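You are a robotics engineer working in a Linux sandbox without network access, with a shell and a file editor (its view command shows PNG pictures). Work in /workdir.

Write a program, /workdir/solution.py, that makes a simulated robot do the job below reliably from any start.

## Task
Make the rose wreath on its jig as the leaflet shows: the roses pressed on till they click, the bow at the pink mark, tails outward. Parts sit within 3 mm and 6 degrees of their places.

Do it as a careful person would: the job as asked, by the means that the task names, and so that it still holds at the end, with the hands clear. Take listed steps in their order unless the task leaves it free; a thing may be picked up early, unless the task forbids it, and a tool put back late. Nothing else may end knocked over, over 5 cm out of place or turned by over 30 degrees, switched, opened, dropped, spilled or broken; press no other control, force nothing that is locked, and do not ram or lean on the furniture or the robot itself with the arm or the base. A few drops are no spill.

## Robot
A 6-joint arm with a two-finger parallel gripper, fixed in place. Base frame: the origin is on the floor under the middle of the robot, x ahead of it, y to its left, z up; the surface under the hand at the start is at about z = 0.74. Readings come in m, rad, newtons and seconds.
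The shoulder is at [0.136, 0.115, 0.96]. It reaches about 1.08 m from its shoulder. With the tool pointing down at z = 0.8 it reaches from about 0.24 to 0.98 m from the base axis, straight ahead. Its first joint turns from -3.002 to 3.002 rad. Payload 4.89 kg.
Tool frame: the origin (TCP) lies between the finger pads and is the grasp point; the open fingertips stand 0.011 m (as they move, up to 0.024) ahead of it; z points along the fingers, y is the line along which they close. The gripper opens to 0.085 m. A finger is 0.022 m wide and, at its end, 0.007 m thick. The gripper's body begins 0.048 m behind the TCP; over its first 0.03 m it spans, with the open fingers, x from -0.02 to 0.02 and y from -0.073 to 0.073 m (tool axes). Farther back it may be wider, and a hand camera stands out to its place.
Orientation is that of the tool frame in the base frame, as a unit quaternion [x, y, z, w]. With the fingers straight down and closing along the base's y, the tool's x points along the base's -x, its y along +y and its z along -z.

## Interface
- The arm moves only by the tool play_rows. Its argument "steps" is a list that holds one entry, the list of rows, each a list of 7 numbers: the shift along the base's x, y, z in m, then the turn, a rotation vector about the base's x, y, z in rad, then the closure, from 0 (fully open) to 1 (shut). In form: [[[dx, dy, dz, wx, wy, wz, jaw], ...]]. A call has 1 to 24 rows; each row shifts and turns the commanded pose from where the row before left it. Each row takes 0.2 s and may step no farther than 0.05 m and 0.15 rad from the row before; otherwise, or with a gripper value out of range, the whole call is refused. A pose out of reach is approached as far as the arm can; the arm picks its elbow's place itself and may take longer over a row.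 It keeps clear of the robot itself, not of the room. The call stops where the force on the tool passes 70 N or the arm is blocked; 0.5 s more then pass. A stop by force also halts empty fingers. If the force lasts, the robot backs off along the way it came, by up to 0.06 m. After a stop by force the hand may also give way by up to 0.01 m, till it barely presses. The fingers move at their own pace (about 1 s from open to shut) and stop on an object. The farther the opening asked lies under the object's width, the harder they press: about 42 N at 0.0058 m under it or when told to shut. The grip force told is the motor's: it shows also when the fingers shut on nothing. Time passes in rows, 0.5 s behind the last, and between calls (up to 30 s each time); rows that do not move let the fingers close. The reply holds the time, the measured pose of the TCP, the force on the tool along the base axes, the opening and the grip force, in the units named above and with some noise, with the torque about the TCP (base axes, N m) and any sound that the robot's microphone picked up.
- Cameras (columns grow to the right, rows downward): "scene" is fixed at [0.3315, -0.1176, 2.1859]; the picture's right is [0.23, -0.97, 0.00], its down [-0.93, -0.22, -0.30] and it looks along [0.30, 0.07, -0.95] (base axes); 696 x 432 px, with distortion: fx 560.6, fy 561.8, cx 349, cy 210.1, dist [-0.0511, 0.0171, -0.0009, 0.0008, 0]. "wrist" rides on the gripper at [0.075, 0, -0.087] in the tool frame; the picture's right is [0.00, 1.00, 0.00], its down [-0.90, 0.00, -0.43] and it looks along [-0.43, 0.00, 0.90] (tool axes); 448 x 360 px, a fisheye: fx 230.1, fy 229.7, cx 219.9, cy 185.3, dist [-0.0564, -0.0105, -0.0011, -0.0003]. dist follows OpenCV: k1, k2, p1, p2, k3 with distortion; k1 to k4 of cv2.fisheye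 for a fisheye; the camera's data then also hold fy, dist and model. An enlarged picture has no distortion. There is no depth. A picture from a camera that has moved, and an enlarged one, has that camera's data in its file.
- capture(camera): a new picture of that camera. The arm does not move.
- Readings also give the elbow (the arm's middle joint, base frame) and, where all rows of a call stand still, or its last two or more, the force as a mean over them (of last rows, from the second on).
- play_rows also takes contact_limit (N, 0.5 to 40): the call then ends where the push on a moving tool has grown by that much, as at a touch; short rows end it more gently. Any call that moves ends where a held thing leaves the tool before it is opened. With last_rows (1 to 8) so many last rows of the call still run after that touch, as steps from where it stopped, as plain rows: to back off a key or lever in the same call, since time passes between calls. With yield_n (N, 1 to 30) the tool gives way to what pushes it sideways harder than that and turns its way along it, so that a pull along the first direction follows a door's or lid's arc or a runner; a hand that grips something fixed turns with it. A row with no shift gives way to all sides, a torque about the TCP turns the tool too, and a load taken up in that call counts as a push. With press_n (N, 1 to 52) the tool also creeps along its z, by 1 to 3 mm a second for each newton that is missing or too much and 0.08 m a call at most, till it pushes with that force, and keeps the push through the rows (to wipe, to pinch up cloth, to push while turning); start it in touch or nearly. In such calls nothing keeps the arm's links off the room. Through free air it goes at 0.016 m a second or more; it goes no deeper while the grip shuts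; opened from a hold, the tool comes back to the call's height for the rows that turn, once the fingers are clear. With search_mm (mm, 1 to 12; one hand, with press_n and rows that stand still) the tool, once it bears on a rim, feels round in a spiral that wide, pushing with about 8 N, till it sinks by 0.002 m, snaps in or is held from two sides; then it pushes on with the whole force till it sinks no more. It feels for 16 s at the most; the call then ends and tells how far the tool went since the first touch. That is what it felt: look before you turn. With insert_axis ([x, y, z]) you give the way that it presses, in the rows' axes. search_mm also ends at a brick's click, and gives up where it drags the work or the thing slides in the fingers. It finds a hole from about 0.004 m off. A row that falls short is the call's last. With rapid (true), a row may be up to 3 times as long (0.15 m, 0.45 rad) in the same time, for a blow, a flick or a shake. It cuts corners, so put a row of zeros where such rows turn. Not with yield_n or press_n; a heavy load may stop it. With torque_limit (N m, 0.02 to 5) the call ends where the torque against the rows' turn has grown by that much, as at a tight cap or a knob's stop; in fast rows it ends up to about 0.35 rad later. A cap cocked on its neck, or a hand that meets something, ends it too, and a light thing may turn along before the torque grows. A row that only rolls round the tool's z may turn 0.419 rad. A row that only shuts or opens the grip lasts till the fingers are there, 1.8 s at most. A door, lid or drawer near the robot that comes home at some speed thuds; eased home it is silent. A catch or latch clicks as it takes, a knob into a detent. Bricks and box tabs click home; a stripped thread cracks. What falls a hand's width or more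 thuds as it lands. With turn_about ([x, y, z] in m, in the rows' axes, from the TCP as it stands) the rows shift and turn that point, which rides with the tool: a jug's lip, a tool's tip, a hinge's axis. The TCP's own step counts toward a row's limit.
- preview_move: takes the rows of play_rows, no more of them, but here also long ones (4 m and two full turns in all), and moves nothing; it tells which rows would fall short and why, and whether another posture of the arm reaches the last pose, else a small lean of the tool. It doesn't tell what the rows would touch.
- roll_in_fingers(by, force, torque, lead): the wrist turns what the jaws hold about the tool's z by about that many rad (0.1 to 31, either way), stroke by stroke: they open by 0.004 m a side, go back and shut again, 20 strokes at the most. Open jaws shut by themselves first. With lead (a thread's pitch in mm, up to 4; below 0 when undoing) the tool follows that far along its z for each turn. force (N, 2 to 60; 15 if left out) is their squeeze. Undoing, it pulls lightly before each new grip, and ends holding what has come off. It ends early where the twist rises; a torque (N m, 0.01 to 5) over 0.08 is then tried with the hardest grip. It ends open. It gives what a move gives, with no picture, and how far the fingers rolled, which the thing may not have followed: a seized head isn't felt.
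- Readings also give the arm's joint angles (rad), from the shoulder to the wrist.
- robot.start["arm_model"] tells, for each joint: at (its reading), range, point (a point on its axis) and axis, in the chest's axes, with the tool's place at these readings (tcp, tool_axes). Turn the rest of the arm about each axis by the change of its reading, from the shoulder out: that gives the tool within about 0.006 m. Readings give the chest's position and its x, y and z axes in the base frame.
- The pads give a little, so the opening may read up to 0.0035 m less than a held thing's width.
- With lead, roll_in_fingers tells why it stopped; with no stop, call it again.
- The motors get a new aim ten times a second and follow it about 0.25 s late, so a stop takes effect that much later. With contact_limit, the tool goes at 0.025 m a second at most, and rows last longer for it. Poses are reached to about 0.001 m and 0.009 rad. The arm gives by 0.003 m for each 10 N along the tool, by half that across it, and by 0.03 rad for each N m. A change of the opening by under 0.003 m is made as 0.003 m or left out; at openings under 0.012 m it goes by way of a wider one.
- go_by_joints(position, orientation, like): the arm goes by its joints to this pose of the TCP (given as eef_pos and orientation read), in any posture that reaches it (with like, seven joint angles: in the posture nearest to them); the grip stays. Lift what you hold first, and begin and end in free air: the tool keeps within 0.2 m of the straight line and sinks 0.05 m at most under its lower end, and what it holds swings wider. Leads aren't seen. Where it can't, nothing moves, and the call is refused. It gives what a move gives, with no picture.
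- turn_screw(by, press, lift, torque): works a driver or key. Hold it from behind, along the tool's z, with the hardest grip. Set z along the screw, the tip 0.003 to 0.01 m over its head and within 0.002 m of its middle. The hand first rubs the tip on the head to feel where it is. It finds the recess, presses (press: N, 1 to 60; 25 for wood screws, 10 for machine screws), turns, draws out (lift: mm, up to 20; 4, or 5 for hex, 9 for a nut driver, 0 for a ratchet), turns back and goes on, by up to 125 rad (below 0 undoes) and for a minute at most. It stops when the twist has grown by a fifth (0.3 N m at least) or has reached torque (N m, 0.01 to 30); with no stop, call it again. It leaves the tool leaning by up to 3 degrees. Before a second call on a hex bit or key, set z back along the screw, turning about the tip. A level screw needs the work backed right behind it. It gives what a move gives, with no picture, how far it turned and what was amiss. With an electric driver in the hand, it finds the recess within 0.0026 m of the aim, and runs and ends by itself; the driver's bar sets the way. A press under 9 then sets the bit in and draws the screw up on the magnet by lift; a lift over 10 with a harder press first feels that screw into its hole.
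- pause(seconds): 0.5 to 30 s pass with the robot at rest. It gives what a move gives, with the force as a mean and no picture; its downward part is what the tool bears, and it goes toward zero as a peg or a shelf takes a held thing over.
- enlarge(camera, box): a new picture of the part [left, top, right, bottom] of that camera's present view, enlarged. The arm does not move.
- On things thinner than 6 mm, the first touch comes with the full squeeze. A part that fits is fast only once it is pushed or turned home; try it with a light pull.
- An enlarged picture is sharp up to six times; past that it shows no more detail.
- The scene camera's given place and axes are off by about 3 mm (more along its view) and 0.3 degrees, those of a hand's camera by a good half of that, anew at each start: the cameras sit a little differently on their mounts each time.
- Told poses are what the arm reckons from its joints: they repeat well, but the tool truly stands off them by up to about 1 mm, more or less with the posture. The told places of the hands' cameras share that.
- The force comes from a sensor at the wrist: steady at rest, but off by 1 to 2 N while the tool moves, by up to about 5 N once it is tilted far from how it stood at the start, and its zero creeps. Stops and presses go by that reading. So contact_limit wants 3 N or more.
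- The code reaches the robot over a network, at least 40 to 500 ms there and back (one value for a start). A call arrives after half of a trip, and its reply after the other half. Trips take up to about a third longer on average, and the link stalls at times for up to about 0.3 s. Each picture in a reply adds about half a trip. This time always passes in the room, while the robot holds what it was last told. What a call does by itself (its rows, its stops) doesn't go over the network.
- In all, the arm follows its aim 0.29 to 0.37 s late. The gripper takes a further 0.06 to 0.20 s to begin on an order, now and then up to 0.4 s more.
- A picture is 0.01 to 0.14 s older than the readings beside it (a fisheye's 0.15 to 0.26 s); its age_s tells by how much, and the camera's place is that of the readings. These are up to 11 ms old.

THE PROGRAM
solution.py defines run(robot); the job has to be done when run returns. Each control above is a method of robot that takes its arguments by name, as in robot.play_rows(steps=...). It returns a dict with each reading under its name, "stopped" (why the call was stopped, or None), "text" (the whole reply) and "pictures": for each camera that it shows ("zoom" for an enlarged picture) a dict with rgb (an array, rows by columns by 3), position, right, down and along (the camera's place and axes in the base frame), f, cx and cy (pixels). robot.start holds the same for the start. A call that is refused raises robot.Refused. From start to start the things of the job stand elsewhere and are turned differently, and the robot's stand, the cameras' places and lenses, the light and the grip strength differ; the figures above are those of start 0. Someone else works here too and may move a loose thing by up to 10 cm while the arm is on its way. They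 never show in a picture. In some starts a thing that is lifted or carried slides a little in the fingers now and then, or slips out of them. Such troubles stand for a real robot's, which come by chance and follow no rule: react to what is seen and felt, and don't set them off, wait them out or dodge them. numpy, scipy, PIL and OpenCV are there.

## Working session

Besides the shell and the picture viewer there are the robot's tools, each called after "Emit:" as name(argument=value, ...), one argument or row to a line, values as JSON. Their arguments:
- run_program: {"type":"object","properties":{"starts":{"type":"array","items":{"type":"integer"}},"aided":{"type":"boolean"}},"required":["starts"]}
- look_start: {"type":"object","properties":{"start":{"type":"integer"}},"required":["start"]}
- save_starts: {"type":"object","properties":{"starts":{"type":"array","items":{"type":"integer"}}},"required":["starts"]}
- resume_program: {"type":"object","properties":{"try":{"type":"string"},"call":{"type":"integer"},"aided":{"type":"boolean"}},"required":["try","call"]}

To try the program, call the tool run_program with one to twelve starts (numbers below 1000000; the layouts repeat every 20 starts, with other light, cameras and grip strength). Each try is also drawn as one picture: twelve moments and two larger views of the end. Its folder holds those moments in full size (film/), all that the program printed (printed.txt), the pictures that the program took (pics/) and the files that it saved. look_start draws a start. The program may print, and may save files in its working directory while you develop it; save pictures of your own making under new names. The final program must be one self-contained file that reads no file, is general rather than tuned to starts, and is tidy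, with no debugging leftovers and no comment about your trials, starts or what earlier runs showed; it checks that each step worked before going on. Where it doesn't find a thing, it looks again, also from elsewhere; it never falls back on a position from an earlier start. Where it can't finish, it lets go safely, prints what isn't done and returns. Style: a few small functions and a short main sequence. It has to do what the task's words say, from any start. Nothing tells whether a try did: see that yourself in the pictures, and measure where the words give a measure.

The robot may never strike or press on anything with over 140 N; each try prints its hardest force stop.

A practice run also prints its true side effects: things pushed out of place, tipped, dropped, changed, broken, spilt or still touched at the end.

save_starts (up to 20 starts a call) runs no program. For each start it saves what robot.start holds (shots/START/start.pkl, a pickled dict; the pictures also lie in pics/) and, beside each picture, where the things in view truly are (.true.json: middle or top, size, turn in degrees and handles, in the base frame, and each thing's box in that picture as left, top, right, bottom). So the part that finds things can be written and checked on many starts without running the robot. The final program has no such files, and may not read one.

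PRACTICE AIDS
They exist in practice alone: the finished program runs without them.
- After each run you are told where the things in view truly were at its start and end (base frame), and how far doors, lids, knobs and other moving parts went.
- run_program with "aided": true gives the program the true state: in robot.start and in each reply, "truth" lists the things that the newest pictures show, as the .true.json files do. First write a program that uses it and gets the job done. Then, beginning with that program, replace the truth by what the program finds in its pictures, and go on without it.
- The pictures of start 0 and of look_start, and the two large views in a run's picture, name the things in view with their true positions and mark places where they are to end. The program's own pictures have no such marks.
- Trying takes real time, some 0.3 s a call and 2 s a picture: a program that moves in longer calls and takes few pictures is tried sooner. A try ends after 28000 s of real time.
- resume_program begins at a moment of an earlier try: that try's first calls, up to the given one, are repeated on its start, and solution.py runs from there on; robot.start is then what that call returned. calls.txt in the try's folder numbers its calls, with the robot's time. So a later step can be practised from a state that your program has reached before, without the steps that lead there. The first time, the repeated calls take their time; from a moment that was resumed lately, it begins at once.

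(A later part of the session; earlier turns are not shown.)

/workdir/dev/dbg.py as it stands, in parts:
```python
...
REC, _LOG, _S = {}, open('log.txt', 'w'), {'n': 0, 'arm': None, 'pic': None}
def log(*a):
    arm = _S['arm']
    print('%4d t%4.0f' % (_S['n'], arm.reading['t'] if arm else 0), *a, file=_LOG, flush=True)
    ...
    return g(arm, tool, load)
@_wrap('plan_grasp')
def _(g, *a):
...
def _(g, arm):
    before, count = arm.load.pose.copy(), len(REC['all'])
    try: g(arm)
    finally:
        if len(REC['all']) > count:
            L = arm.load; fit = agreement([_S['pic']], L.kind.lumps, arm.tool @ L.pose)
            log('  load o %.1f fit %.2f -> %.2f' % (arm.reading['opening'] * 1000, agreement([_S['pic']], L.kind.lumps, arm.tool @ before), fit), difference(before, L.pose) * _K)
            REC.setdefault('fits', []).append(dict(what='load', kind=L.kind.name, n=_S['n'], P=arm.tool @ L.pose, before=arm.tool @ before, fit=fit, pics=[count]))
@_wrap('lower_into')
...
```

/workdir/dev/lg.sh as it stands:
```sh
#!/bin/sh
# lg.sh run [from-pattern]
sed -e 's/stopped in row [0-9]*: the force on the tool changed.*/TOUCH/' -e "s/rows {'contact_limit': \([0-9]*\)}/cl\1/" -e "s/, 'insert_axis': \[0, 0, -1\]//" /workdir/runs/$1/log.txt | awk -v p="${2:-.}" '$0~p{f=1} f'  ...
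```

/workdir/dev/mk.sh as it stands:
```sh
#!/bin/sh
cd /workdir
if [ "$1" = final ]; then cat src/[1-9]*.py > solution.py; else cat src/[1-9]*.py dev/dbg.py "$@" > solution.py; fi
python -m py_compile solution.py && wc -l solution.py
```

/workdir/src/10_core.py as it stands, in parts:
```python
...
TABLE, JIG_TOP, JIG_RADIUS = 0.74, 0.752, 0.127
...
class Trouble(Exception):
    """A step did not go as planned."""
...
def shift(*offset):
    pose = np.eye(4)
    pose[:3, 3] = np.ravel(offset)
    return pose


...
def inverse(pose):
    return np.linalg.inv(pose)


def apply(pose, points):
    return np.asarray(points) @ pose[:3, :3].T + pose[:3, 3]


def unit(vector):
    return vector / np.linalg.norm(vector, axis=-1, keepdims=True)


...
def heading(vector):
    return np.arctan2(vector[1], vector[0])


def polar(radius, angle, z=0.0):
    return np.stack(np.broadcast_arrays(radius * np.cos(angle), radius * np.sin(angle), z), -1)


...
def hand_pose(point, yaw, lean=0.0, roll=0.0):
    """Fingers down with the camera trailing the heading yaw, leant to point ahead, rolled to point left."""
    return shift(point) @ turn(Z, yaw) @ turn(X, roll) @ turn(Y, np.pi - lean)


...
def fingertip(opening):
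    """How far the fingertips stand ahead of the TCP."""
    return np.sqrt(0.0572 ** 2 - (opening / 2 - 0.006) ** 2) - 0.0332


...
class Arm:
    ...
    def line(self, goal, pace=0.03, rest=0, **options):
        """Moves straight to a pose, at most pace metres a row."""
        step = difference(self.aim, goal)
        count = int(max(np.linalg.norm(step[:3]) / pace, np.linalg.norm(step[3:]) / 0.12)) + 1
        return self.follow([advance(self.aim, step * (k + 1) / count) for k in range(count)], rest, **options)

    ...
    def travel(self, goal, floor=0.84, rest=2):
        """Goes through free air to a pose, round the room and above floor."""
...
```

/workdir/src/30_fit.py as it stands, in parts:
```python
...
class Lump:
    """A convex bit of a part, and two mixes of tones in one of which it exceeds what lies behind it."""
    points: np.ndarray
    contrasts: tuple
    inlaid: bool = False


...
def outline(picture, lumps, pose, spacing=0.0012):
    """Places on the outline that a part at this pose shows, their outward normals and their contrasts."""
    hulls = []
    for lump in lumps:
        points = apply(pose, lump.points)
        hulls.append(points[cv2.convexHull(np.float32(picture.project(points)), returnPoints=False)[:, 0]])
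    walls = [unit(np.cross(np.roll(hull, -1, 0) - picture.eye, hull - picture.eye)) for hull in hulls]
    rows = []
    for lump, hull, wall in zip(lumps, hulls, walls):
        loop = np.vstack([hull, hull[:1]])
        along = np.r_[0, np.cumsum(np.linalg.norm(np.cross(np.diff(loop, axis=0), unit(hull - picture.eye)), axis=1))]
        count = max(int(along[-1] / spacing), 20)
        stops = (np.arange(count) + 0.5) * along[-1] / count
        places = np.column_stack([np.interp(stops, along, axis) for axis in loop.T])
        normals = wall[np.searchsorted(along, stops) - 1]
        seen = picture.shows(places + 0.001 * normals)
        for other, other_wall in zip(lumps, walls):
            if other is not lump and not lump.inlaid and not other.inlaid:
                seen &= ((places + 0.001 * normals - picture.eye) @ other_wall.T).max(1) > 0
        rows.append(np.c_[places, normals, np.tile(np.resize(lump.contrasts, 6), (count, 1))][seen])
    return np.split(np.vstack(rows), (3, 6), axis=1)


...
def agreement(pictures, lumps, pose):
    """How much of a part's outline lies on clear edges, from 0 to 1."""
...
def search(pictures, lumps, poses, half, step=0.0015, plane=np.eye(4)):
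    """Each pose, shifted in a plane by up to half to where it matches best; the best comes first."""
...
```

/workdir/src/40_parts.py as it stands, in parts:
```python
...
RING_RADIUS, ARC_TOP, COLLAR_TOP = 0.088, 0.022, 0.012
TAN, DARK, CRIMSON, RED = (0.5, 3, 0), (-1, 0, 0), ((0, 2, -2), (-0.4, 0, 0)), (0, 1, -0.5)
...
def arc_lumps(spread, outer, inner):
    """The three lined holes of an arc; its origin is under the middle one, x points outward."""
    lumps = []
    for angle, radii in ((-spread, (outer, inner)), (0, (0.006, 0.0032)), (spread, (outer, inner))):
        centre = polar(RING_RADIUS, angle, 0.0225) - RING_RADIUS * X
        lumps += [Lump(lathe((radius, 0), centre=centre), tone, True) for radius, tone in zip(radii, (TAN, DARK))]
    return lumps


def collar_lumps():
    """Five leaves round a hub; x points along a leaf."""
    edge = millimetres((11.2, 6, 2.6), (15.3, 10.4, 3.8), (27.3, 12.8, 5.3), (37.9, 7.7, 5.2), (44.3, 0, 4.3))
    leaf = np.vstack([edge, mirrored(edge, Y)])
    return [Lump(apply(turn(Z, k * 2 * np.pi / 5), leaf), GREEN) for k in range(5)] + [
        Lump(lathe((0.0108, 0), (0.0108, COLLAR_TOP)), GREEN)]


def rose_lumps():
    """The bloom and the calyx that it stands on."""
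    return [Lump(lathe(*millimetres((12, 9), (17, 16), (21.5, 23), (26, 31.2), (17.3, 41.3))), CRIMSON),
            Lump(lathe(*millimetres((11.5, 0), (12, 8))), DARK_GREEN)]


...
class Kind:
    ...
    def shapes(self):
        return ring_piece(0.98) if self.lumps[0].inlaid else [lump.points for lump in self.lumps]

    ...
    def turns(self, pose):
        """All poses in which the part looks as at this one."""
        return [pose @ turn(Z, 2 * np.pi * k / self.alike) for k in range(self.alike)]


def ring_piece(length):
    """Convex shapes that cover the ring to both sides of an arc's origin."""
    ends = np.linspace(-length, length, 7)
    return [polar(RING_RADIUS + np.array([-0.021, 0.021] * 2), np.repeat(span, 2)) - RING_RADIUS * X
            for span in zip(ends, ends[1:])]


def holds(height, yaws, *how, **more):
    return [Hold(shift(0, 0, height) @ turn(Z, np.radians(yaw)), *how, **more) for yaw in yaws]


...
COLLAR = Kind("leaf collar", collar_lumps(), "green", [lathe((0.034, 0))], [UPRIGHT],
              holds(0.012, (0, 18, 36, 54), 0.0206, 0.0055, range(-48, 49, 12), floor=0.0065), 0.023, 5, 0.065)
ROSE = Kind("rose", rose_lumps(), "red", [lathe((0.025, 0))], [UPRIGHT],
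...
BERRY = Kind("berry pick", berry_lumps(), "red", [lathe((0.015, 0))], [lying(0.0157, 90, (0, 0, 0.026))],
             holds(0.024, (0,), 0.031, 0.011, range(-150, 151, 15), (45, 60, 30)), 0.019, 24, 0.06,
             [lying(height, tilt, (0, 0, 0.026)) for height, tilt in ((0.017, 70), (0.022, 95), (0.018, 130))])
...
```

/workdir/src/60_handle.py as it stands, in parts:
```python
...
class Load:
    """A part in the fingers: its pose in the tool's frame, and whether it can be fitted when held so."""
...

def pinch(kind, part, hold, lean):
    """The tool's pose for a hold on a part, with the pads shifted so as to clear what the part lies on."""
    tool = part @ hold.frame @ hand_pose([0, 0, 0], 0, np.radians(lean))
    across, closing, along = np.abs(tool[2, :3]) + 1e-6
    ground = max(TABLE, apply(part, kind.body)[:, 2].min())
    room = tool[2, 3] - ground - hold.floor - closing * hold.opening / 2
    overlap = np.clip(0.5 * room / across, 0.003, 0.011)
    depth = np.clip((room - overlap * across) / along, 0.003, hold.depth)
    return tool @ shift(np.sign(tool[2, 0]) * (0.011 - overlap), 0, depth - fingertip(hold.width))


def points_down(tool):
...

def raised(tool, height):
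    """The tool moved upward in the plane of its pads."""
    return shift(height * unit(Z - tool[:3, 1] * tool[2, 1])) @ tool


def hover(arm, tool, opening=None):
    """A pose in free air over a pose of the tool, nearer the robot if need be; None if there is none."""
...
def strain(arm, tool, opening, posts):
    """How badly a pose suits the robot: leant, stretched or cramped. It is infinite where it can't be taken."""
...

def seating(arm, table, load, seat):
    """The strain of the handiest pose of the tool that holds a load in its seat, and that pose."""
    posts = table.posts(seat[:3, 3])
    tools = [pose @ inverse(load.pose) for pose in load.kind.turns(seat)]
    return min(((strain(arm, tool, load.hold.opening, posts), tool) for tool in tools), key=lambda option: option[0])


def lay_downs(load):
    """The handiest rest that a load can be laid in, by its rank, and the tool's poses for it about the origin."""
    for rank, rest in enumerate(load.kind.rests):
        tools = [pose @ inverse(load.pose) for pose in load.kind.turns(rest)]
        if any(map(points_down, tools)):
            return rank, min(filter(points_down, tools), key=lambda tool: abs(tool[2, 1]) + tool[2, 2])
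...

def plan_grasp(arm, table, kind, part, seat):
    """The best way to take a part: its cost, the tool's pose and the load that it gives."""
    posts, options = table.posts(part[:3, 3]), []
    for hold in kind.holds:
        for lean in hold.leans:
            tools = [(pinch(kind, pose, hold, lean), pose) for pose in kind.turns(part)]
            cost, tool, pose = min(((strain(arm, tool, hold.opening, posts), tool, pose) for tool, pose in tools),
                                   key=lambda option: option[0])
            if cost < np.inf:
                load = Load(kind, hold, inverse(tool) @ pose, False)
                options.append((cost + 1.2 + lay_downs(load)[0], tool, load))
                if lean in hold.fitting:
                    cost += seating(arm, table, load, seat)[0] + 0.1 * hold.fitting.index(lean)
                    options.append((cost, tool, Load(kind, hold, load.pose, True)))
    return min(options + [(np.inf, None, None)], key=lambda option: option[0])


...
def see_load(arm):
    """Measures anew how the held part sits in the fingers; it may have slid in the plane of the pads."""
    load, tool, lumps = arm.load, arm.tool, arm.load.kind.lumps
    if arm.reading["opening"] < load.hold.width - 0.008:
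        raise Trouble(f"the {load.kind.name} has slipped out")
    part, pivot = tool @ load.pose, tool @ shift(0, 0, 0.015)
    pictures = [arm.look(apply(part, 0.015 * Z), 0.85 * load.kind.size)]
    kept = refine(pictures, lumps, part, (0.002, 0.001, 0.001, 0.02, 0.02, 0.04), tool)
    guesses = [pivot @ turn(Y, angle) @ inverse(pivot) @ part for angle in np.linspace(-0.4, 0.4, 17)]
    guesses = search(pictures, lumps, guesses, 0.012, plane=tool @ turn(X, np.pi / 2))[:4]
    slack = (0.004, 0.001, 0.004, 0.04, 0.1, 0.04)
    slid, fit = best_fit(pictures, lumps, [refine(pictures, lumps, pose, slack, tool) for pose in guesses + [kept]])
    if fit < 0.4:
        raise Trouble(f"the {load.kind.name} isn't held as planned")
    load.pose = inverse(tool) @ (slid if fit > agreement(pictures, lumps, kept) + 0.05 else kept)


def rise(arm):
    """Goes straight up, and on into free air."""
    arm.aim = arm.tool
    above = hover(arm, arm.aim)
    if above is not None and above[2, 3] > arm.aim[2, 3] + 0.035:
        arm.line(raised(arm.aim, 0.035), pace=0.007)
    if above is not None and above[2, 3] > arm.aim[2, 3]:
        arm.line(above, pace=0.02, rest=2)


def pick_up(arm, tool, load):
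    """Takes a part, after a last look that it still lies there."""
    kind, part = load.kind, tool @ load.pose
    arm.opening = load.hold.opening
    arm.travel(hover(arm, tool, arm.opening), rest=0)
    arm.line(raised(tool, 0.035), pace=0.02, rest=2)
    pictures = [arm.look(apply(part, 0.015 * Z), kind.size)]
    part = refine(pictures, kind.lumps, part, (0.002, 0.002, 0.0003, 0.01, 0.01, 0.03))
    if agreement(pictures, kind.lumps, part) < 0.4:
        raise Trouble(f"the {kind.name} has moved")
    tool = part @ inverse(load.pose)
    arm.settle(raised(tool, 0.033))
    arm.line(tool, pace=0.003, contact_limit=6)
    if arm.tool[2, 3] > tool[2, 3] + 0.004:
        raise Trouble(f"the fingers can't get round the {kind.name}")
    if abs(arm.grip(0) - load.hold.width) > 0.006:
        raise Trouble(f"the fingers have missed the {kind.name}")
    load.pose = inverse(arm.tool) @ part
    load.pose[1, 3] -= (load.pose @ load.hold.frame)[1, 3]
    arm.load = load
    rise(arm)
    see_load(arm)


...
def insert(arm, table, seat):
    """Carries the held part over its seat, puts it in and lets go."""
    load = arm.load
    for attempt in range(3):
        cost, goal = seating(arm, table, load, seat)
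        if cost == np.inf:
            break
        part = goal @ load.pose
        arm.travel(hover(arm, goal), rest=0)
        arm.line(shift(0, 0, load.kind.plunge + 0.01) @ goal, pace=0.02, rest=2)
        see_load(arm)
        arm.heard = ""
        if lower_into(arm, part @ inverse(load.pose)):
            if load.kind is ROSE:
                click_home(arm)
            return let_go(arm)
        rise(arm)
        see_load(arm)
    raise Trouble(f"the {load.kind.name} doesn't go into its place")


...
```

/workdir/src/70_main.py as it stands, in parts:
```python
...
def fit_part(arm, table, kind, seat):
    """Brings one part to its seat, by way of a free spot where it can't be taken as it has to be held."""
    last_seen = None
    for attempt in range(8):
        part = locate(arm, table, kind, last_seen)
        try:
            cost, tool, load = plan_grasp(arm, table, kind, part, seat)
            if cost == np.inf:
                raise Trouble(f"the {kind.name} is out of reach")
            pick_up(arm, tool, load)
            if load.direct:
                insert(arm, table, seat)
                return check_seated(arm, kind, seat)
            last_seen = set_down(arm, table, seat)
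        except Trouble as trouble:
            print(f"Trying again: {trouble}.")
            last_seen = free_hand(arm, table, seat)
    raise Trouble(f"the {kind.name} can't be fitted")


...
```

View /tmp/a.png

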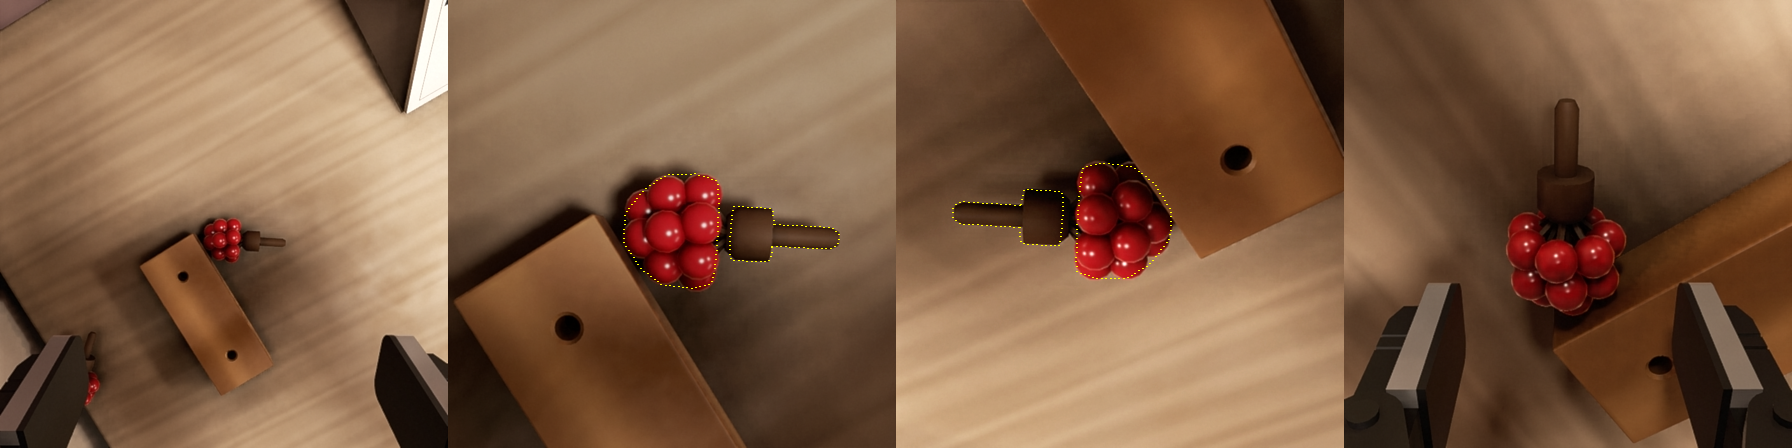

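```bash
cd /workdir && cat > dev/ed.py <<'EOF'
import glob
def sub(tag, old, new, count=1):
    path=glob.glob(f'/workdir/src/{tag}*.py')[0] if tag[0].isdigit() else tag
    s=open(path).read()
    assert old in s, (path, old)
    open(path,'w').write(s.replace(old,new,count))
def setdef(tag, name, new):
    """replace a top-level def/class"""
    import re
    path=glob.glob(f'/workdir/src/{tag}*.py')[0]; s=open(path).read()
    m=re.search(r'^(def|class) '+name+r'\b.*?(?=\n\n\n\S|\n?\Z)', s, re.S|re.M); assert m, name
    open(path,'w').write(s[:m.start()]+new.strip('\n')+s[m.end():])
EOF
python - <<'EOF'
exec(open('/workdir/dev/ed.py').read())
sub('40','polar(RING_RADIUS, angle, 0.0225)','polar(RING_RADIUS, angle, 0.0215)')
sub('40','(11.2, 6, 2.6), (15.3, 10.4, 3.8), (27.3, 12.8, 5.3), (37.9, 7.7, 5.2), (44.3, 0, 4.3)','(11.2, 6, 3.7), (15.3, 10.4, 4.9), (27.3, 12.8, 6.4), (37.9, 7.7, 6.3), (44.3, 0, 5.4)')
sub('40','(17.3, 41.3))), CRIMSON),','(17.3, 41.3))), CRIMSON, True),')
sub('40','holds(0.012, (0, 18, 36, 54), 0.0206, 0.0055, range(-48, 49, 12), floor=0.0065)','holds(0.012, (0, 18, 36, 54), 0.0206, 0.0065, range(-48, 49, 12), floor=0.0055)')
sub('40','''             holds(0.024, (0,), 0.031, 0.011, range(-150, 151, 15), (45, 60, 30)), 0.019, 24, 0.06,''','''             holds(0.024, (0,), 0.032, 0.011, range(-150, 151, 15), (45, 60, 30))
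             + holds(-0.001, (0,), 0.0148, 0.008, (-120, -105, -90, 90, 105, 120), ()), 0.019, 24, 0.06,''')
sub('40',"return ring_piece(0.98) if self.lumps[0].inlaid else","return ring_piece(0.98) if len(self.patch) > 1 else")
sub('30','''            if other is not lump and not lump.inlaid and not other.inlaid:''','''            if other is not lump and not lump.whole:''')
sub('30','    inlaid: bool = False','    whole: bool = False         # whether its outline shows also where it crosses other lumps')
setdef('60','pinch','''
def pinch(kind, part, hold, lean):
    """The tool's pose for a hold on a part, with the pads shifted so as to clear what the part lies on."""
    tool = part @ hold.frame @ hand_pose([0, 0, 0], 0, np.radians(lean))
    across, closing, along = np.abs(tool[2, :3]) + 1e-6
    ground = max(TABLE, apply(part, kind.body)[:, 2].min())
    room = max(tool[2, 3] - ground - hold.floor - closing * hold.opening / 2, 0.004)
    overlap = min(0.0012 * along ** 2 / across + room * across, 0.011)
    depth = min((room - overlap * across) / along, hold.depth)
    return tool @ shift(np.sign(tool[2, 0]) * (0.011 - overlap), 0, depth - fingertip(hold.width))
''')
setdef('60','seating','''
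def seating(arm, table, load, seat):
    """The cost of the handiest pose of the tool that holds a load in its seat, and that pose.

    An upright hand's camera should look out at the bare table; a leant one's hangs low and stays off the wreath.
    """
    posts = table.posts(seat[:3, 3])
    side = unit(seat[:3, 3] * (X + Y)) * (1 if any(load.hold.fitting) else -1)
    tools = [pose @ inverse(load.pose) for pose in load.kind.turns(seat)]
    costs = [strain(arm, tool, load.hold.opening, posts) + 0.2 * (1 - unit(tool[:2, 0]) @ side[:2]) for tool in tools]
    return min(costs), tools[np.argmin(costs)]
''')
setdef('60','plan_grasp','''
def plan_grasp(arm, table, kind, part, seat, failed=()):
    """The best way to take a part, unlike the failed poses of the tool: its cost, the tool's pose and the load."""
    posts, options = table.posts(part[:3, 3]), []
    for hold in kind.holds:
        for lean in hold.leans:
            poses = kind.turns(part)
            tools = [pinch(kind, pose, hold, lean) for pose in poses]
            costs = [strain(arm, tool, hold.opening, posts) + sum(alike(tool, other) for other in failed) for tool in tools]
            cost, tool, pose = min(zip(costs, tools, poses), key=lambda option: option[0])
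            if cost < np.inf:
                load = Load(kind, hold, inverse(tool) @ pose, False)
                options.append((cost + 1.2 + lay_downs(load)[0], tool, load))
                if lean in hold.fitting:
                    cost += seating(arm, table, load, seat)[0] + 0.1 * hold.fitting.index(lean)
                    options.append((cost, tool, Load(kind, hold, load.pose, True)))
    return min(options + [(np.inf, None, None)], key=lambda option: option[0])
''')
sub('60','''def raised(tool, height):''','''def alike(tool, other):
    return np.linalg.norm((tool - other)[:3, 3]) < 0.012 and np.linalg.norm((tool - other)[:3, :3]) < 0.4


def raised(tool, height):''')
sub('60','''        arm.travel(hover(arm, goal), rest=0)
        arm.line(shift(0, 0, load.kind.plunge + 0.01) @ goal, pace=0.02, rest=2)
        see_load(arm)
''','''        arm.travel(hover(arm, goal))
        see_load(arm)
''')
sub('60','''        rise(arm)
        see_load(arm)
    raise Trouble(f"the {load.kind.name} doesn't go''','''        rise(arm)
    raise Trouble(f"the {load.kind.name} doesn't go''')
sub('60',"agreement(pictures, lumps, kept) + 0.05","agreement(pictures, lumps, kept) + 0.08")
sub('70','''    last_seen = None
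''','''    last_seen, failed = None, []
''')
sub('70','''plan_grasp(arm, table, kind, part, seat)
''','''plan_grasp(arm, table, kind, part, seat, failed)
''')
sub('70','''            pick_up(arm, tool, load)
''','''            failed.append(tool)
            pick_up(arm, tool, load)
''')
sub('/workdir/dev/dbg.py','''            REC.setdefault('fits', []).append(dict(what='load',''','''            for t in _S.get('truth') or []:
                c = apply(inverse(arm.tool) @ arm.to_jig, t['centre'])
                if np.linalg.norm(c) < 0.06: log('     true in hand', c * 1000, 'yaw', t['yaw'], 'tilt', t['tilt'], 'tool yaw %.0f' % np.degrees(heading((inverse(arm.to_jig) @ arm.tool)[:3, 1])))
            REC.setdefault('fits', []).append(dict(what='load',''')
EOF
dev/mk.sh
```

```text
1319 solution.py
```

Emit:
run_program(
  starts=[2,3,5,6,10,14],
  aided=true,
)

```text
start 2: the program ran to its end; ended at 1334 s after 680 calls; force stops 0; side effects: none; picture: runs/010_start2/film.png
truly, at the start (base frame, m): dowelled boxwood arc middle [0.557, 0.222, 0.763], turned -129.0 degrees; plain boxwood arc middle [0.614, 0.052, 0.751], turned -88.0 degrees; dowelled boxwood arc middle [0.592, -0.147, 0.763], turned -38.0 degrees; plain boxwood arc middle [0.78, -0.24, 0.751], turned 5.0 degrees; leaf collar middle [0.987, 0.336, 0.746], turned -29.0 degrees; leaf collar middle [0.766, 0.284, 0.746], turned 10.0 degrees; leaf collar middle [0.896, -0.226, 0.746], turned -14.0 degrees; leaf collar middle [1.085, -0.279, 0.746], turned 112.0 degrees; berry pick middle [0.78, 0.407, 0.756], turned 37.0 degrees; berry pick middle [0.824, 0.339, 0.756], turned -78.0 degrees; bow pick middle [0.93, -0.465, 0.773], turned -64.0 degrees; rose head middle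 [0.647, 0.476, 0.761], turned -26.0 degrees; rose head middle [0.889, 0.185, 0.761], turned 108.0 degrees; rose head middle [0.735, -0.4, 0.761], turned -74.0 degrees; rose head middle [0.625, -0.387, 0.761], turned -49.0 degrees
truly, at the end (base frame, m): dowelled boxwood arc middle [0.809, -0.074, 0.775], turned -90.0 degrees; plain boxwood arc middle [0.736, 0.0, 0.763], turned -180.0 degrees; dowelled boxwood arc middle [0.809, 0.073, 0.775], turned 90.0 degrees; plain boxwood arc middle [0.883, 0.0, 0.763], turned 0.0 degrees; leaf collar middle [0.876, 0.061, 0.78], turned -18.0 degrees; leaf collar middle [0.876, -0.064, 0.78], turned -18.0 degrees; leaf collar middle [0.744, 0.065, 0.78], turned 126.0 degrees; leaf collar middle [0.743, -0.063, 0.78], turned -163.0 degrees; berry pick middle [0.809, 0.088, 0.784], turned -17.0 degrees; berry pick middle [0.809, -0.089, 0.784], turned 166.0 degrees; bow pick middle [0.701, 0.0, 0.779], turned -90.0 degrees; rose head middle [0.747, -0.063, 0.807], turned 164.0 degrees; rose head middle [0.747, 0.062, 0.807], turned -137.0 degrees; rose head middle [0.872, -0.063, 0.807], turned -66.0 degrees; rose head middle [0.872, 0.062, 0.807], turned 30.0 degrees
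Trying again: there is no clear way to a pose.
The wreath is made.

start 3: the program ran to its end; ended at 1607 s after 823 calls; force stops 0; side effects: none; picture: runs/010_start3/film.png
truly, at the start (base frame, m): dowelled boxwood arc middle [0.588, 0.149, 0.763], turned 128.0 degrees; plain boxwood arc middle [0.747, 0.166, 0.751], turned -4.0 degrees; dowelled boxwood arc middle [0.51, -0.096, 0.763], turned -119.0 degrees; plain boxwood arc middle [0.561, -0.282, 0.751], turned 78.0 degrees; leaf collar middle [0.86, 0.133, 0.746], turned -85.0 degrees; leaf collar middle [0.977, 0.184, 0.746], turned 157.0 degrees; leaf collar middle [0.868, -0.305, 0.746], turned -40.0 degrees; leaf collar middle [0.975, -0.503, 0.746], turned 77.0 degrees; berry pick middle [0.885, 0.41, 0.756], turned -139.0 degrees; berry pick middle [0.907, 0.257, 0.756], turned 147.0 degrees; bow pick middle [0.822, -0.505, 0.773], turned -105.0 degrees; rose head middle [0.593, 0.34, 0.761], turned 157.0 degrees; rose head middle [0.762, 0.37, 0.761], turned 110.0 degrees; rose head middle [0.75, -0.362, 0.761], turned 120.0 degrees; rose head middle [0.518, -0.537, 0.761], turned -167.0 degrees
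truly, at the end (base frame, m): dowelled boxwood arc middle [0.759, -0.173, 0.775], turned -90.0 degrees; plain boxwood arc middle [0.685, -0.1, 0.763], turned 180.0 degrees; dowelled boxwood arc middle [0.759, -0.026, 0.775], turned 90.0 degrees; plain boxwood arc middle [0.833, -0.1, 0.763], turned 0.0 degrees; leaf collar middle [0.822, -0.167, 0.78], turned -89.0 degrees; leaf collar middle [0.699, -0.159, 0.78], turned 53.0 degrees; leaf collar middle [0.694, -0.034, 0.78], turned 126.0 degrees; leaf collar middle [0.822, -0.042, 0.78], turned -90.0 degrees; berry pick middle [0.759, -0.188, 0.784], turned -159.0 degrees; berry pick middle [0.759, -0.011, 0.784], turned 15.0 degrees; bow pick middle [0.65, -0.1, 0.779], turned -90.0 degrees; rose head middle [0.697, -0.162, 0.807], turned 10.0 degrees; rose head middle [0.697, -0.037, 0.807], turned 178.0 degrees; rose head middle [0.822, -0.037, 0.807], turned -172.0 degrees; rose head middle [0.822, -0.162, 0.807], turned -143.0 degrees
The wreath is made.

start 5: the program ran to its end; ended at 870 s after 458 calls; force stops 0; side effects: none; picture: runs/010_start5/film.png
truly, at the start (base frame, m): dowelled boxwood arc middle [0.453, 0.125, 0.763], turned 77.0 degrees; plain boxwood arc middle [0.728, 0.175, 0.751], turned -15.0 degrees; dowelled boxwood arc middle [0.539, -0.105, 0.763], turned -162.0 degrees; plain boxwood arc middle [0.725, -0.372, 0.751], turned 10.0 degrees; leaf collar middle [0.848, 0.076, 0.746], turned -79.0 degrees; leaf collar middle [0.965, 0.211, 0.746], turned 35.0 degrees; leaf collar middle [0.844, -0.269, 0.746], turned 69.0 degrees; leaf collar middle [0.998, -0.415, 0.746], turned 107.0 degrees; berry pick middle [0.954, 0.307, 0.756], turned -71.0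 degrees; berry pick middle [0.723, 0.412, 0.756], turned -110.0 degrees; bow pick middle [0.916, -0.552, 0.773], turned -126.0 degrees; rose head middle [0.603, 0.22, 0.761], turned -10.0 degrees; rose head middle [0.67, 0.339, 0.761], turned -177.0 degrees; rose head middle [0.575, -0.379, 0.761], turned -77.0 degrees; rose head middle [0.772, -0.547, 0.761], turned -161.0 degrees
truly, at the end (base frame, m): dowelled boxwood arc middle [0.761, -0.026, 0.775], turned 90.0 degrees; plain boxwood arc middle [0.686, -0.099, 0.763], turned 179.0 degrees; dowelled boxwood arc middle [0.759, -0.173, 0.775], turned -90.0 degrees; plain boxwood arc middle [0.833, -0.099, 0.763], turned 0.0 degrees; leaf collar middle [0.716, -0.013, 0.78], turned 52.0 degrees; leaf collar middle [0.826, -0.034, 0.78], turned 54.0 degrees; leaf collar middle [0.753, -0.061, 0.769], turned -176.0 degrees; leaf collar middle [0.82, -0.159, 0.78], turned 125.0 degrees; berry pick middle [0.954, 0.307, 0.756], turned -71.0 degrees; berry pick middle [0.723, 0.412, 0.756], turned -110.0 degrees; bow pick middle [0.916, -0.552, 0.773], turned -126.0 degrees; rose head middle [0.603, 0.22, 0.761], turned -10.0 degrees; rose head middle [0.67, 0.339, 0.761], turned -177.0 degrees; rose head middle [0.575, -0.379, 0.761], turned -77.0 degrees; rose head middle [0.772, -0.547, 0.761], turned -161.0 degrees; leaflet middle [1.017, -0.095, 0.873], turned -88.0 degrees
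Trying again: the dowelled arc has slipped out.
Trying again: the arm was stopped on its way.
Trying again: the leaf collar doesn't go into its place.
Trying again: the leaf collar has slipped out.
Stopped: no leaf collar is in sight. Not fitted: leaf collar, leaf collar, rose, rose, rose, rose, berry pick, berry pick, bow.

start 6: the program ran to its end; ended at 1399 s after 703 calls; force stops 0; side effects: none; picture: runs/010_start6/film.png
truly, at the start (base frame, m): dowelled boxwood arc middle [0.585, 0.157, 0.763], turned 48.0 degrees; plain boxwood arc middle [0.789, 0.319, 0.751], turned 5.0 degrees; dowelled boxwood arc middle [0.654, -0.23, 0.763], turned -10.0 degrees; plain boxwood arc middle [0.799, -0.219, 0.751], turned 3.0 degrees; leaf collar middle [0.903, 0.251, 0.746], turned -104.0 degrees; leaf collar middle [0.9, 0.37, 0.746], turned -92.0 degrees; leaf collar middle [0.906, -0.159, 0.746], turned -1.0 degrees; leaf collar middle [0.92, -0.284, 0.746], turned -8.0 degrees; berry pick middle [0.967, 0.495, 0.756], turned 80.0 degrees; berry pick middle [0.614, 0.481, 0.756], turned 72.0 degrees; bow pick middle [1.042, -0.293, 0.753], turned 36.0 degrees; rose head middle [0.584, 0.4, 0.761], turned -149.0 degrees; rose head middle [0.732, 0.518, 0.761], turned 22.0 degrees; rose head middle [0.635, -0.043, 0.761], turned -42.0 degrees; rose head middle [0.693, -0.405, 0.761], turned -179.0 degrees
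truly, at the end (base frame, m): dowelled boxwood arc middle [0.809, 0.124, 0.775], turned 90.0 degrees; plain boxwood arc middle [0.882, 0.05, 0.763], turned 0.0 degrees; dowelled boxwood arc middle [0.809, -0.024, 0.775], turned -90.0 degrees; plain boxwood arc middle [0.736, 0.05, 0.763], turned -180.0 degrees; leaf collar middle [0.868, 0.111, 0.78], turned -162.0 degrees; leaf collar middle [0.745, -0.009, 0.78], turned 126.0 degrees; leaf collar middle [0.875, -0.014, 0.78], turned -18.0 degrees; leaf collar middle [0.744, 0.115, 0.78], turned 126.0 degrees; berry pick middle [0.809, -0.039, 0.784], turned 135.0 degrees; berry pick middle [0.809, 0.139, 0.784], turned 15.0 degrees; bow pick middle [1.042, -0.293, 0.753], turned 36.0 degrees; rose head middle [0.872, -0.013, 0.807], turned 154.0 degrees; rose head middle [0.747, -0.013, 0.807], turned -158.0 degrees; rose head middle [0.872, 0.113, 0.807], turned 3.0 degrees; rose head middle [0.747, 0.112, 0.807], turned -10.0 degrees; bow block middle [0.915, -0.39, 0.754], turned -90.0 degrees
Trying again: the fingers have missed the leaf collar.
Trying again: the arm was stopped on its way.
Trying again: the leaf collar has slipped out.
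Trying again: the bow is out of reach.
Trying again: the bow is out of reach.
Trying again: the bow is out of reach.
Trying again: the bow is out of reach.
Trying again: the bow is out of reach.
Trying again: the bow is out of reach.
Trying again: the bow is out of reach.
Trying again: the bow is out of reach.
Stopped: the bow can't be fitted. Not fitted: bow.

start 10: the program ran to its end; ended at 1168 s after 558 calls; force stops 0; side effects: none; picture: runs/010_start10/film.png
truly, at the start (base frame, m): dowelled boxwood arc middle [0.557, 0.1, 0.763], turned -141.0 degrees; plain boxwood arc middle [0.716, 0.202, 0.751], turned -12.0 degrees; dowelled boxwood arc middle [0.505, -0.114, 0.763], turned 131.0 degrees; plain boxwood arc middle [0.73, -0.339, 0.751], turned -7.0 degrees; leaf collar middle [0.842, 0.123, 0.746], turned -178.0 degrees; leaf collar middle [0.721, 0.429, 0.746], turned 98.0 degrees; leaf collar middle [0.844, -0.237, 0.746], turned -29.0 degrees; leaf collar middle [0.874, -0.387, 0.746], turned -85.0 degrees; berry pick middle [0.748, 0.347, 0.756], turned 82.0 degrees; berry pick middle [0.743, 0.373, 0.765], turned -18.0 degrees; bow pick middle [0.623, -0.519, 0.753], turned 77.0 degrees; rose head middle [0.536, 0.287, 0.761], turned -116.0 degrees; rose head middle [0.561, 0.413, 0.761], turned 23.0 degrees; rose head middle [0.5, -0.475, 0.761], turned -37.0 degrees; rose head middle [0.616, -0.251, 0.761], turned -144.0 degrees
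truly, at the end (base frame, m): dowelled boxwood arc middle [0.759, 0.024, 0.775], turned 90.0 degrees; plain boxwood arc middle [0.686, -0.05, 0.763], turned 180.0 degrees; dowelled boxwood arc middle [0.76, -0.124, 0.775], turned -90.0 degrees; plain boxwood arc middle [0.833, -0.05, 0.763], turned 0.0 degrees; leaf collar middle [0.819, -0.109, 0.78], turned 126.0 degrees; leaf collar middle [0.824, 0.016, 0.78], turned 54.0 degrees; leaf collar middle [0.695, 0.016, 0.78], turned 126.0 degrees; leaf collar middle [0.693, -0.113, 0.78], turned -162.0 degrees; berry pick middle [0.759, 0.038, 0.784], turned 11.0 degrees; berry pick middle [0.76, -0.139, 0.784], turned 78.0 degrees; bow pick middle [0.652, -0.049, 0.779], turned -90.0 degrees; rose head middle [0.697, 0.013, 0.807], turned -9.0 degrees; rose head middle [0.822, -0.113, 0.807], turned -53.0 degrees; rose head middle [0.822, 0.013, 0.807], turned 54.0 degrees; rose head middle [0.697, -0.113, 0.807], turned 136.0 degrees
The wreath is made.

start 14: the program ran to its end; ended at 775 s after 364 calls; force stops 0; side effects: none; picture: runs/010_start14/film.png
truly, at the start (base frame, m): dowelled boxwood arc middle [0.58, -0.107, 0.763], turned 14.0 degrees; plain boxwood arc middle [0.596, -0.381, 0.751], turned -95.0 degrees; dowelled boxwood arc middle [0.177, -0.627, 0.763], turned -139.0 degrees; plain boxwood arc middle [0.251, -0.526, 0.751], turned 35.0 degrees; leaf collar middle [0.625, -0.58, 0.746], turned -140.0 degrees; leaf collar middle [0.72, -0.474, 0.748], turned 143.0 degrees; leaf collar middle [0.383, -0.785, 0.746], turned -117.0 degrees; leaf collar middle [0.319, -0.931, 0.746], turned 75.0 degrees; berry pick middle [0.801, -0.515, 0.756], turned -72.0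 degrees; berry pick middle [0.742, -0.48, 0.761], turned 121.0 degrees; bow pick middle [0.217, -0.83, 0.773], turned -138.0 degrees; rose head middle [0.339, -0.452, 0.761], turned 24.0 degrees; rose head middle [0.704, -0.28, 0.761], turned -142.0 degrees; rose head middle [0.07, -0.718, 0.761], turned 138.0 degrees; rose head middle [0.048, -0.83, 0.761], turned 123.0 degrees; bow block middle [0.23, -0.845, 0.754], turned -138.0 degrees
truly, at the end (base frame, m): dowelled boxwood arc middle [0.415, -0.659, 0.775], turned -135.0 degrees; plain boxwood arc middle [0.414, -0.555, 0.763], turned 135.0 degrees; dowelled boxwood arc middle [0.519, -0.555, 0.775], turned 46.0 degrees; plain boxwood arc middle [0.519, -0.659, 0.763], turned -45.0 degrees; leaf collar middle [0.467, -0.524, 0.78], turned -64.0 degrees; leaf collar middle [0.383, -0.607, 0.782], turned 6.0 degrees; leaf collar middle [0.464, -0.698, 0.78], turned -135.0 degrees; leaf collar middle [0.551, -0.605, 0.78], turned 154.0 degrees; berry pick middle [0.801, -0.515, 0.756], turned -72.0 degrees; berry pick middle [0.36, -0.618, 0.795], turned -44.0 degrees; bow pick middle [0.217, -0.83, 0.773], turned -138.0 degrees; rose head middle [0.339, -0.452, 0.761], turned 24.0 degrees; rose head middle [0.704, -0.28, 0.761], turned -142.0 degrees; rose head middle [0.07, -0.718, 0.761], turned 138.0 degrees; rose head middle [0.048, -0.83, 0.761], turned 123.0 degrees; bow block middle [0.23, -0.845, 0.754], turned -138.0 degrees
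Trying again: the leaf collar doesn't sit in its place.
Stopped: no leaf collar is in sight. Not fitted: leaf collar, rose, rose, rose, rose, berry pick, berry pick, bow.
```

```bash
cd /workdir; W=185 dev/lg.sh 010_start5 | grep -v "plan cost" | cut -c6- | head -120
```

```text
t  50 survey
t  65 match dowelled arc (-303.0 239.5 739.8) yaw 77 tilt 0 fit 0.98
t  65 pick dowelled arc direct lean 0 q [  1.  18. 137. 155.  90.  14.]
t  72    cl6 z 767.7 F [0.4 0.4 0.5] o 57.2 
t  81   load o 39.2 fit 0.98 -> 0.98 [ 0.3 -0.1 -0.3  0.1  0.   0. ]
t  81      true in hand [  1.1 -14.3   6.1] yaw 77.0 tilt 0 tool yaw 77
t  84   load o 39.2 fit 0.96 -> 0.96 [ 0.2  0.1 -0.3  0.2 -0.1  0.1]
t  84      true in hand [  0.7 -14.4   5.3] yaw 90.0 tilt 0 tool yaw 90
t  92    cl6 z 779.7 F [ 0.9  0.4 -0.2] o 39.2 TOUCH
t  96   lowered True [ 0.7 -0.1  0.3 -0.1 -0.5 -0.3]
t 114 SEATED dowelled arc fit 0.96 [ 1.4 -0.2 -0.4  0.2 -0.  -0.1]
t 129 match dowelled arc (-232.9 -9.4 739.5) yaw -162 tilt 1 fit 0.99
t 129 pick dowelled arc direct lean 1 q [-30.  23. 128. 152.  89.  42.]
t 138    cl6 z 768.0 F [-0.4  0.3 -0.1] o 57.2 
t 144    rows {} z 875.2 F [ 0.   0.2 -0.4] o 25.2 stopped in row 6: the held thing left the tool; the commanded pose is now the measured one
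t 146 PRINT Trying again: the dowelled arc has slipped out.
t 167 match dowelled arc (-198.1 2.1 739.4) yaw -164 tilt 1 fit 0.98
t 167 pick dowelled arc direct lean 1 q [-27.  26. 123. 150.  89.  48.]
t 179    cl6 z 766.8 F [ 0.   0.  -0.4] o 57.2 
t 187   load o 39.2 fit 0.98 -> 0.98 [ 0.8  0.2 -0.5  0.1 -0.2  0.1]
t 187      true in hand [ 0.4 14.2  4.8] yaw -164.0 tilt 0 tool yaw 16
t 191   load o 39.2 fit 0.97 -> 0.97 [-0.1  0.2 -0.3  0.1  0.2 -0. ]
t 191      true in hand [ 0.2 15.2  5.3] yaw -90.0 tilt 1 tool yaw 90
t 197    cl6 z 779.7 F [ 0.8 -0.4  0.4] o 39.2 TOUCH
t 201   lowered True [-0.1  0.3  1.1  0.2 -0.4 -0.1]
t 218 SEATED dowelled arc fit 0.98 [ 0.5  0.2 -0.3  0.7 -0.2 -0.2]
t 234 match plain arc (-19.7 -269.2 739.6) yaw 10 tilt 1 fit 0.98
t 234 pick plain arc direct lean 1 q [-38.  52.  71. 122.  91.  42.]
t 242    cl6 z 768.0 F [ 0.1  0.2 -0.4] o 57.2 
t 251   load o 39.2 fit 0.88 -> 0.89 [ 0.7 -0.  -0.2  0.1  0.3 -0.2]
t 251      true in hand [ -0.2 -15.2  17.3] yaw 10.0 tilt 0 tool yaw 10
t 254   load o 39.2 fit 0.89 -> 0.89 [ 0.1  0.  -0.3  0.2 -0.1 -0. ]
t 254      true in hand [  0.1 -15.   17.7] yaw 0.0 tilt 1 tool yaw 0
t 257    cl6 z 789.2 F [-0.1  0.   0.1] o 39.2 
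t 262    cl6 z 780.8 F [-0.6 -0.3  1.2] o 39.2 TOUCH
t 265   lowered True [ 0.3 -0.6  0.9 -0.   0.1  0.1]
t 282 SEATED plain arc fit 0.75 [ 0.  -1.  -0.2 -0.1  0.3  0.1]
t 296 match plain arc (-17.3 271.2 740.3) yaw -15 tilt 0 fit 0.98
t 296 pick plain arc direct lean 0 q [  3.  44.  87. 130.  90. -72.]
t 302    cl6 z 767.9 F [ 0.   0.7 -0.3] o 57.2 
t 311   load o 39.2 fit 0.88 -> 0.87 [ 0.1  0.  -0.1 -0.3  0.1  0. ]
t 311      true in hand [-0.6 15.3 17.3] yaw -16.0 tilt 0 tool yaw 164
t 318   load o 39.2 fit 0.91 -> 0.91 [ 0.1  0.5  0.  -0.   0.4 -0.1]
t 318      true in hand [-0.6 14.  17.4] yaw -180.0 tilt 1 tool yaw -0
t 321    cl6 z 788.7 F [ 0.3  0.  -0.8] o 39.2 
t 327    cl6 z 780.0 F [0.3 0.5 0.8] o 39.2 TOUCH
t 330   lowered True [ 0.  -0.7  0.4  0.3 -0.5 -0.2]
t 347 SEATED plain arc fit 0.74 [ 0.6 -1.3 -0.4 -0.3 -1.2 -0.4]
t 363 match leaf collar (202.6 308.9 740.2) yaw 35 tilt 0 fit 0.96
t 363 pick leaf collar STAGE lean 12 q [  5.  69.  39. 120.  91.   6.]
t 371    cl6 z 771.8 F [0.6 0.5 0.3] o 38.3 
t 380   load o 20.9 fit 0.97 -> 0.99 [-0.2 -0.1  0.5 -0.   0.5 -1.8]
t 380      true in hand [ 2.4  2.  26.2] yaw 37.0 tilt 0 tool yaw 89
t 388    cl4 z 772.7 F [0.3 1.  0.1] o 20.9 TOUCH
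t 412 match leaf collar (-230.4 149.3 740.3) yaw 28 tilt 0 fit 0.98
t 412 pick leaf collar direct lean 0 q [-10.  22. 128. 150.  90.  -2.]
t 423    cl6 z 770.3 F [0.4 0.2 0.3] o 38.0 
t 432   load o 20.9 fit 0.98 -> 1.00 [-0.9  0.   0.2 -0.1  0.4  0.8]
t 432      true in hand [-3.4  2.8 24.8] yaw 27.0 tilt 0 tool yaw 82
t 435   load o 20.9 fit 0.81 -> 0.82 [ 0.2 -0.1  0.1 -0.3  0.  -0. ]
t 435      true in hand [-3.   2.5 25.3] yaw 54.0 tilt 1 tool yaw 109
t 440    cl6 z 805.1 F [-0.4  0.1  2. ] o 20.9 
t 445    cl6 z 805.0 F [-1.1  0.8  6.8] o 20.9 
t 446   lowered True [ 0.4 -0.2 -0.3  0.2 -0.1  0. ]
t 466 SEATED leaf collar fit 0.93 [ 0.1 -0.4  0.4  0.1  0.5  0.2]
t 478 match leaf collar (240.3 -318.8 740.6) yaw 34 tilt 0 fit 0.98
t 478 pick leaf collar STAGE lean 36 q [-34.  80.  29. 143.  82. -11.]
t 487    cl6 z 772.0 F [1.1 1.3 1.4] o 38.9 
t 496   load o 21.2 fit 0.63 -> 0.96 [-1.1 -0.1 -0.1 -1.3 -0.4  3.5]
t 496      true in hand [11.4  3.4 22.6] yaw 107.0 tilt 5 tool yaw 71
t 504    cl4 z 771.5 F [1.4 1.2 1.3] o 21.2 TOUCH
t 530 match leaf collar (-230.4 -119.8 739.5) yaw 29 tilt 0 fit 0.98
t 530 pick leaf collar direct lean 0 q [-40.  26. 121. 147.  90.   3.]
t 541    cl6 z 769.7 F [0.7 0.5 0.8] o 38.9 
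t 549   load o 20.9 fit 0.93 -> 0.99 [-0.5  0.1  0.2 -0.1 -0.   1.9]
t 549      true in hand [ 4.4  2.5 24.6] yaw 99.0 tilt 1 tool yaw 47
t 552   load o 20.9 fit 0.82 -> 0.82 [ 0.1 -0.2 -0.1 -0.1 -0.1  0.1]
t 552      true in hand [ 4.1  2.5 24.9] yaw 126.0 tilt 1 tool yaw 74
t 557    cl6 z 804.7 F [0.3 0.9 3. ] o 20.9 
t 562    cl6 z 804.7 F [-1.   1.4  7.5] o 20.9 
t 564   lowered True [ 0.2  0.4 -0.7 -0.1 -0.1  0.2]
t 581 SEATED leaf collar fit 0.92 [-0.3  0.7  0.6  0.2  0.6 -0.4]
t 597 match leaf collar (88.3 180.7 740.0) yaw 65 tilt 0 fit 0.98
t 597 pick leaf collar direct lean 0 q [ -4.  54.  66. 120.  90.   4.]
t 604    cl6 z 770.1 F [-0.1  0.5  0. ] o 39.2 
t 613   load o 20.3 fit 0.96 -> 0.96 [-0.2 -0.3  0.5 -0.1  0.1  1. ]
t 613      true in hand [ 0.2 -3.7 24.8] yaw -80.0 tilt 0 tool yaw 82
t 613    rows {} z 889.9 F [ 0.1  0.6 -0.2] o 0.0 stopped in row 20: the held thing left the tool; the commanded pose is now the measured one
t 618 PRINT Trying again: the arm was stopped on its way.
t 646 match leaf collar (84.4 -172.9 740.1) yaw -3 tilt 0 fit 0.98
t 646 pick leaf collar direct lean 0 q [-28.  59.  56. 115.  90.  -7.]
t 651    cl6 z 771.9 F [-0.3  0.5  0. ] o 38.3 
t 660   load o 20.9 fit 0.99 -> 0.99 [-0.3  0.2  0.7 -0.1  0.2 -0.1]
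t 660      true in hand [ 0.6  3.9 25.9] yaw 69.0 tilt 0 tool yaw 69
t 665   load o 20.9 fit 0.82 -> 0.83 [ 0.5 -0.3 -0.1 -0.2 -0.2 -0.1]
t 665      true in hand [-0.   3.7 26.6] yaw -162.0 tilt 1 tool yaw -162
t 668    cl6 z 817.9 F [0.6 0.7 0.9] o 20.9 TOUCH
t 672    rows {'press_n': 12, 'search_mm': 4} z 818.2 F [-0.8  0.4  0.2] o 20.9 the tool went since the first touch: [0.0021, 0.0018, 0.0001] | stopped in row 4: it sank and bears 
t 678   lowered False [ 2.4  1.8 11.5 -0.6  0.5 -0.7]
t 684   load o 20.9 fit 0.85 -> 0.84 [ 0.  -0.  -0.2 -0.1 -0.7  0.1]
t 684      true in hand [ 0.4  4.7 26.4] yaw -162.0 tilt 1 tool yaw -162
t 691    cl6 z 817.7 F [-0.6  0.9  0.6] o 20.9 TOUCH
t 695    rows {'press_n': 12, 'search_mm': 4} z 818.0 F [-0.8 -0.4  0.9] o 20.9 the tool went since the first touch: [0.0023, 0.0028, 0.0003] | stopped in row 4: it sank and bears 
t 702   lowered False [ 2.2  2.1 11.6 -0.9  0.5 -0.2]
t 706   load o 20.9 fit 0.84 -> 0.83 [ 0.1  0.1 -0.2 -0.1 -0.9  0.1]
t 706      true in hand [ 0.2  4.2 26. ] yaw -162.0 tilt 2 tool yaw -162
t 713    cl6 z 815.0 F [0.  1.4 0.4] o 20.9 TOUCH
t 717    rows {'press_n': 12, 'search_mm': 4} z 814.8 F [-0.1 -0.8  1.4] o 20.9 the tool went since the first touch: [0.0023, 0.002, 0.0001] | stopped in row 4: it sank and bears a
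t 724   lowered False [ 2.3  1.5  8.6 -0.8  0.2 -0.1]
t 728 PRINT Trying again: the leaf collar doesn't go into its place.
t 741    cl4 z 772.4 F [0.  0.5 0. ] o 20.9 TOUCH
t 765 match leaf collar (-229.1 120.0 740.2) yaw 54 tilt 0 fit 0.98
t 765 pick leaf collar direct lean 0 q [-14.  22. 128. 150.  90.   4.]
t 776    cl6 z 769.9 F [0.1 0.3 0.1] o 39.2 
t 784   load o 20.3 fit 0.98 -> 0.99 [-0.4 -0.   0.4  0.  -0.1  1.6]
t 784      true in hand [-0.4  3.8 24.7] yaw 52.0 tilt 0 tool yaw 72
t 790   load o 20.3 fit 0.71 -> 0.72 [ 0.8 -0.1  0.   0.1 -0.1 -0. ]
t 790      true in hand [-1.4  3.9 25.2] yaw -162.0 tilt 0 tool yaw -143
t 793    cl6 z 813.9 F [0.3 0.6 0.8] o 20.3 TOUCH
t 797    rows {'press_n': 12, 'search_mm': 4} z 813.8 F [-1.   0.5  0.4] o 20.3 the tool went since the first touch: [0.0017, 0.0019, 0.0001] | stopped in row 4: it sank and bears 
```

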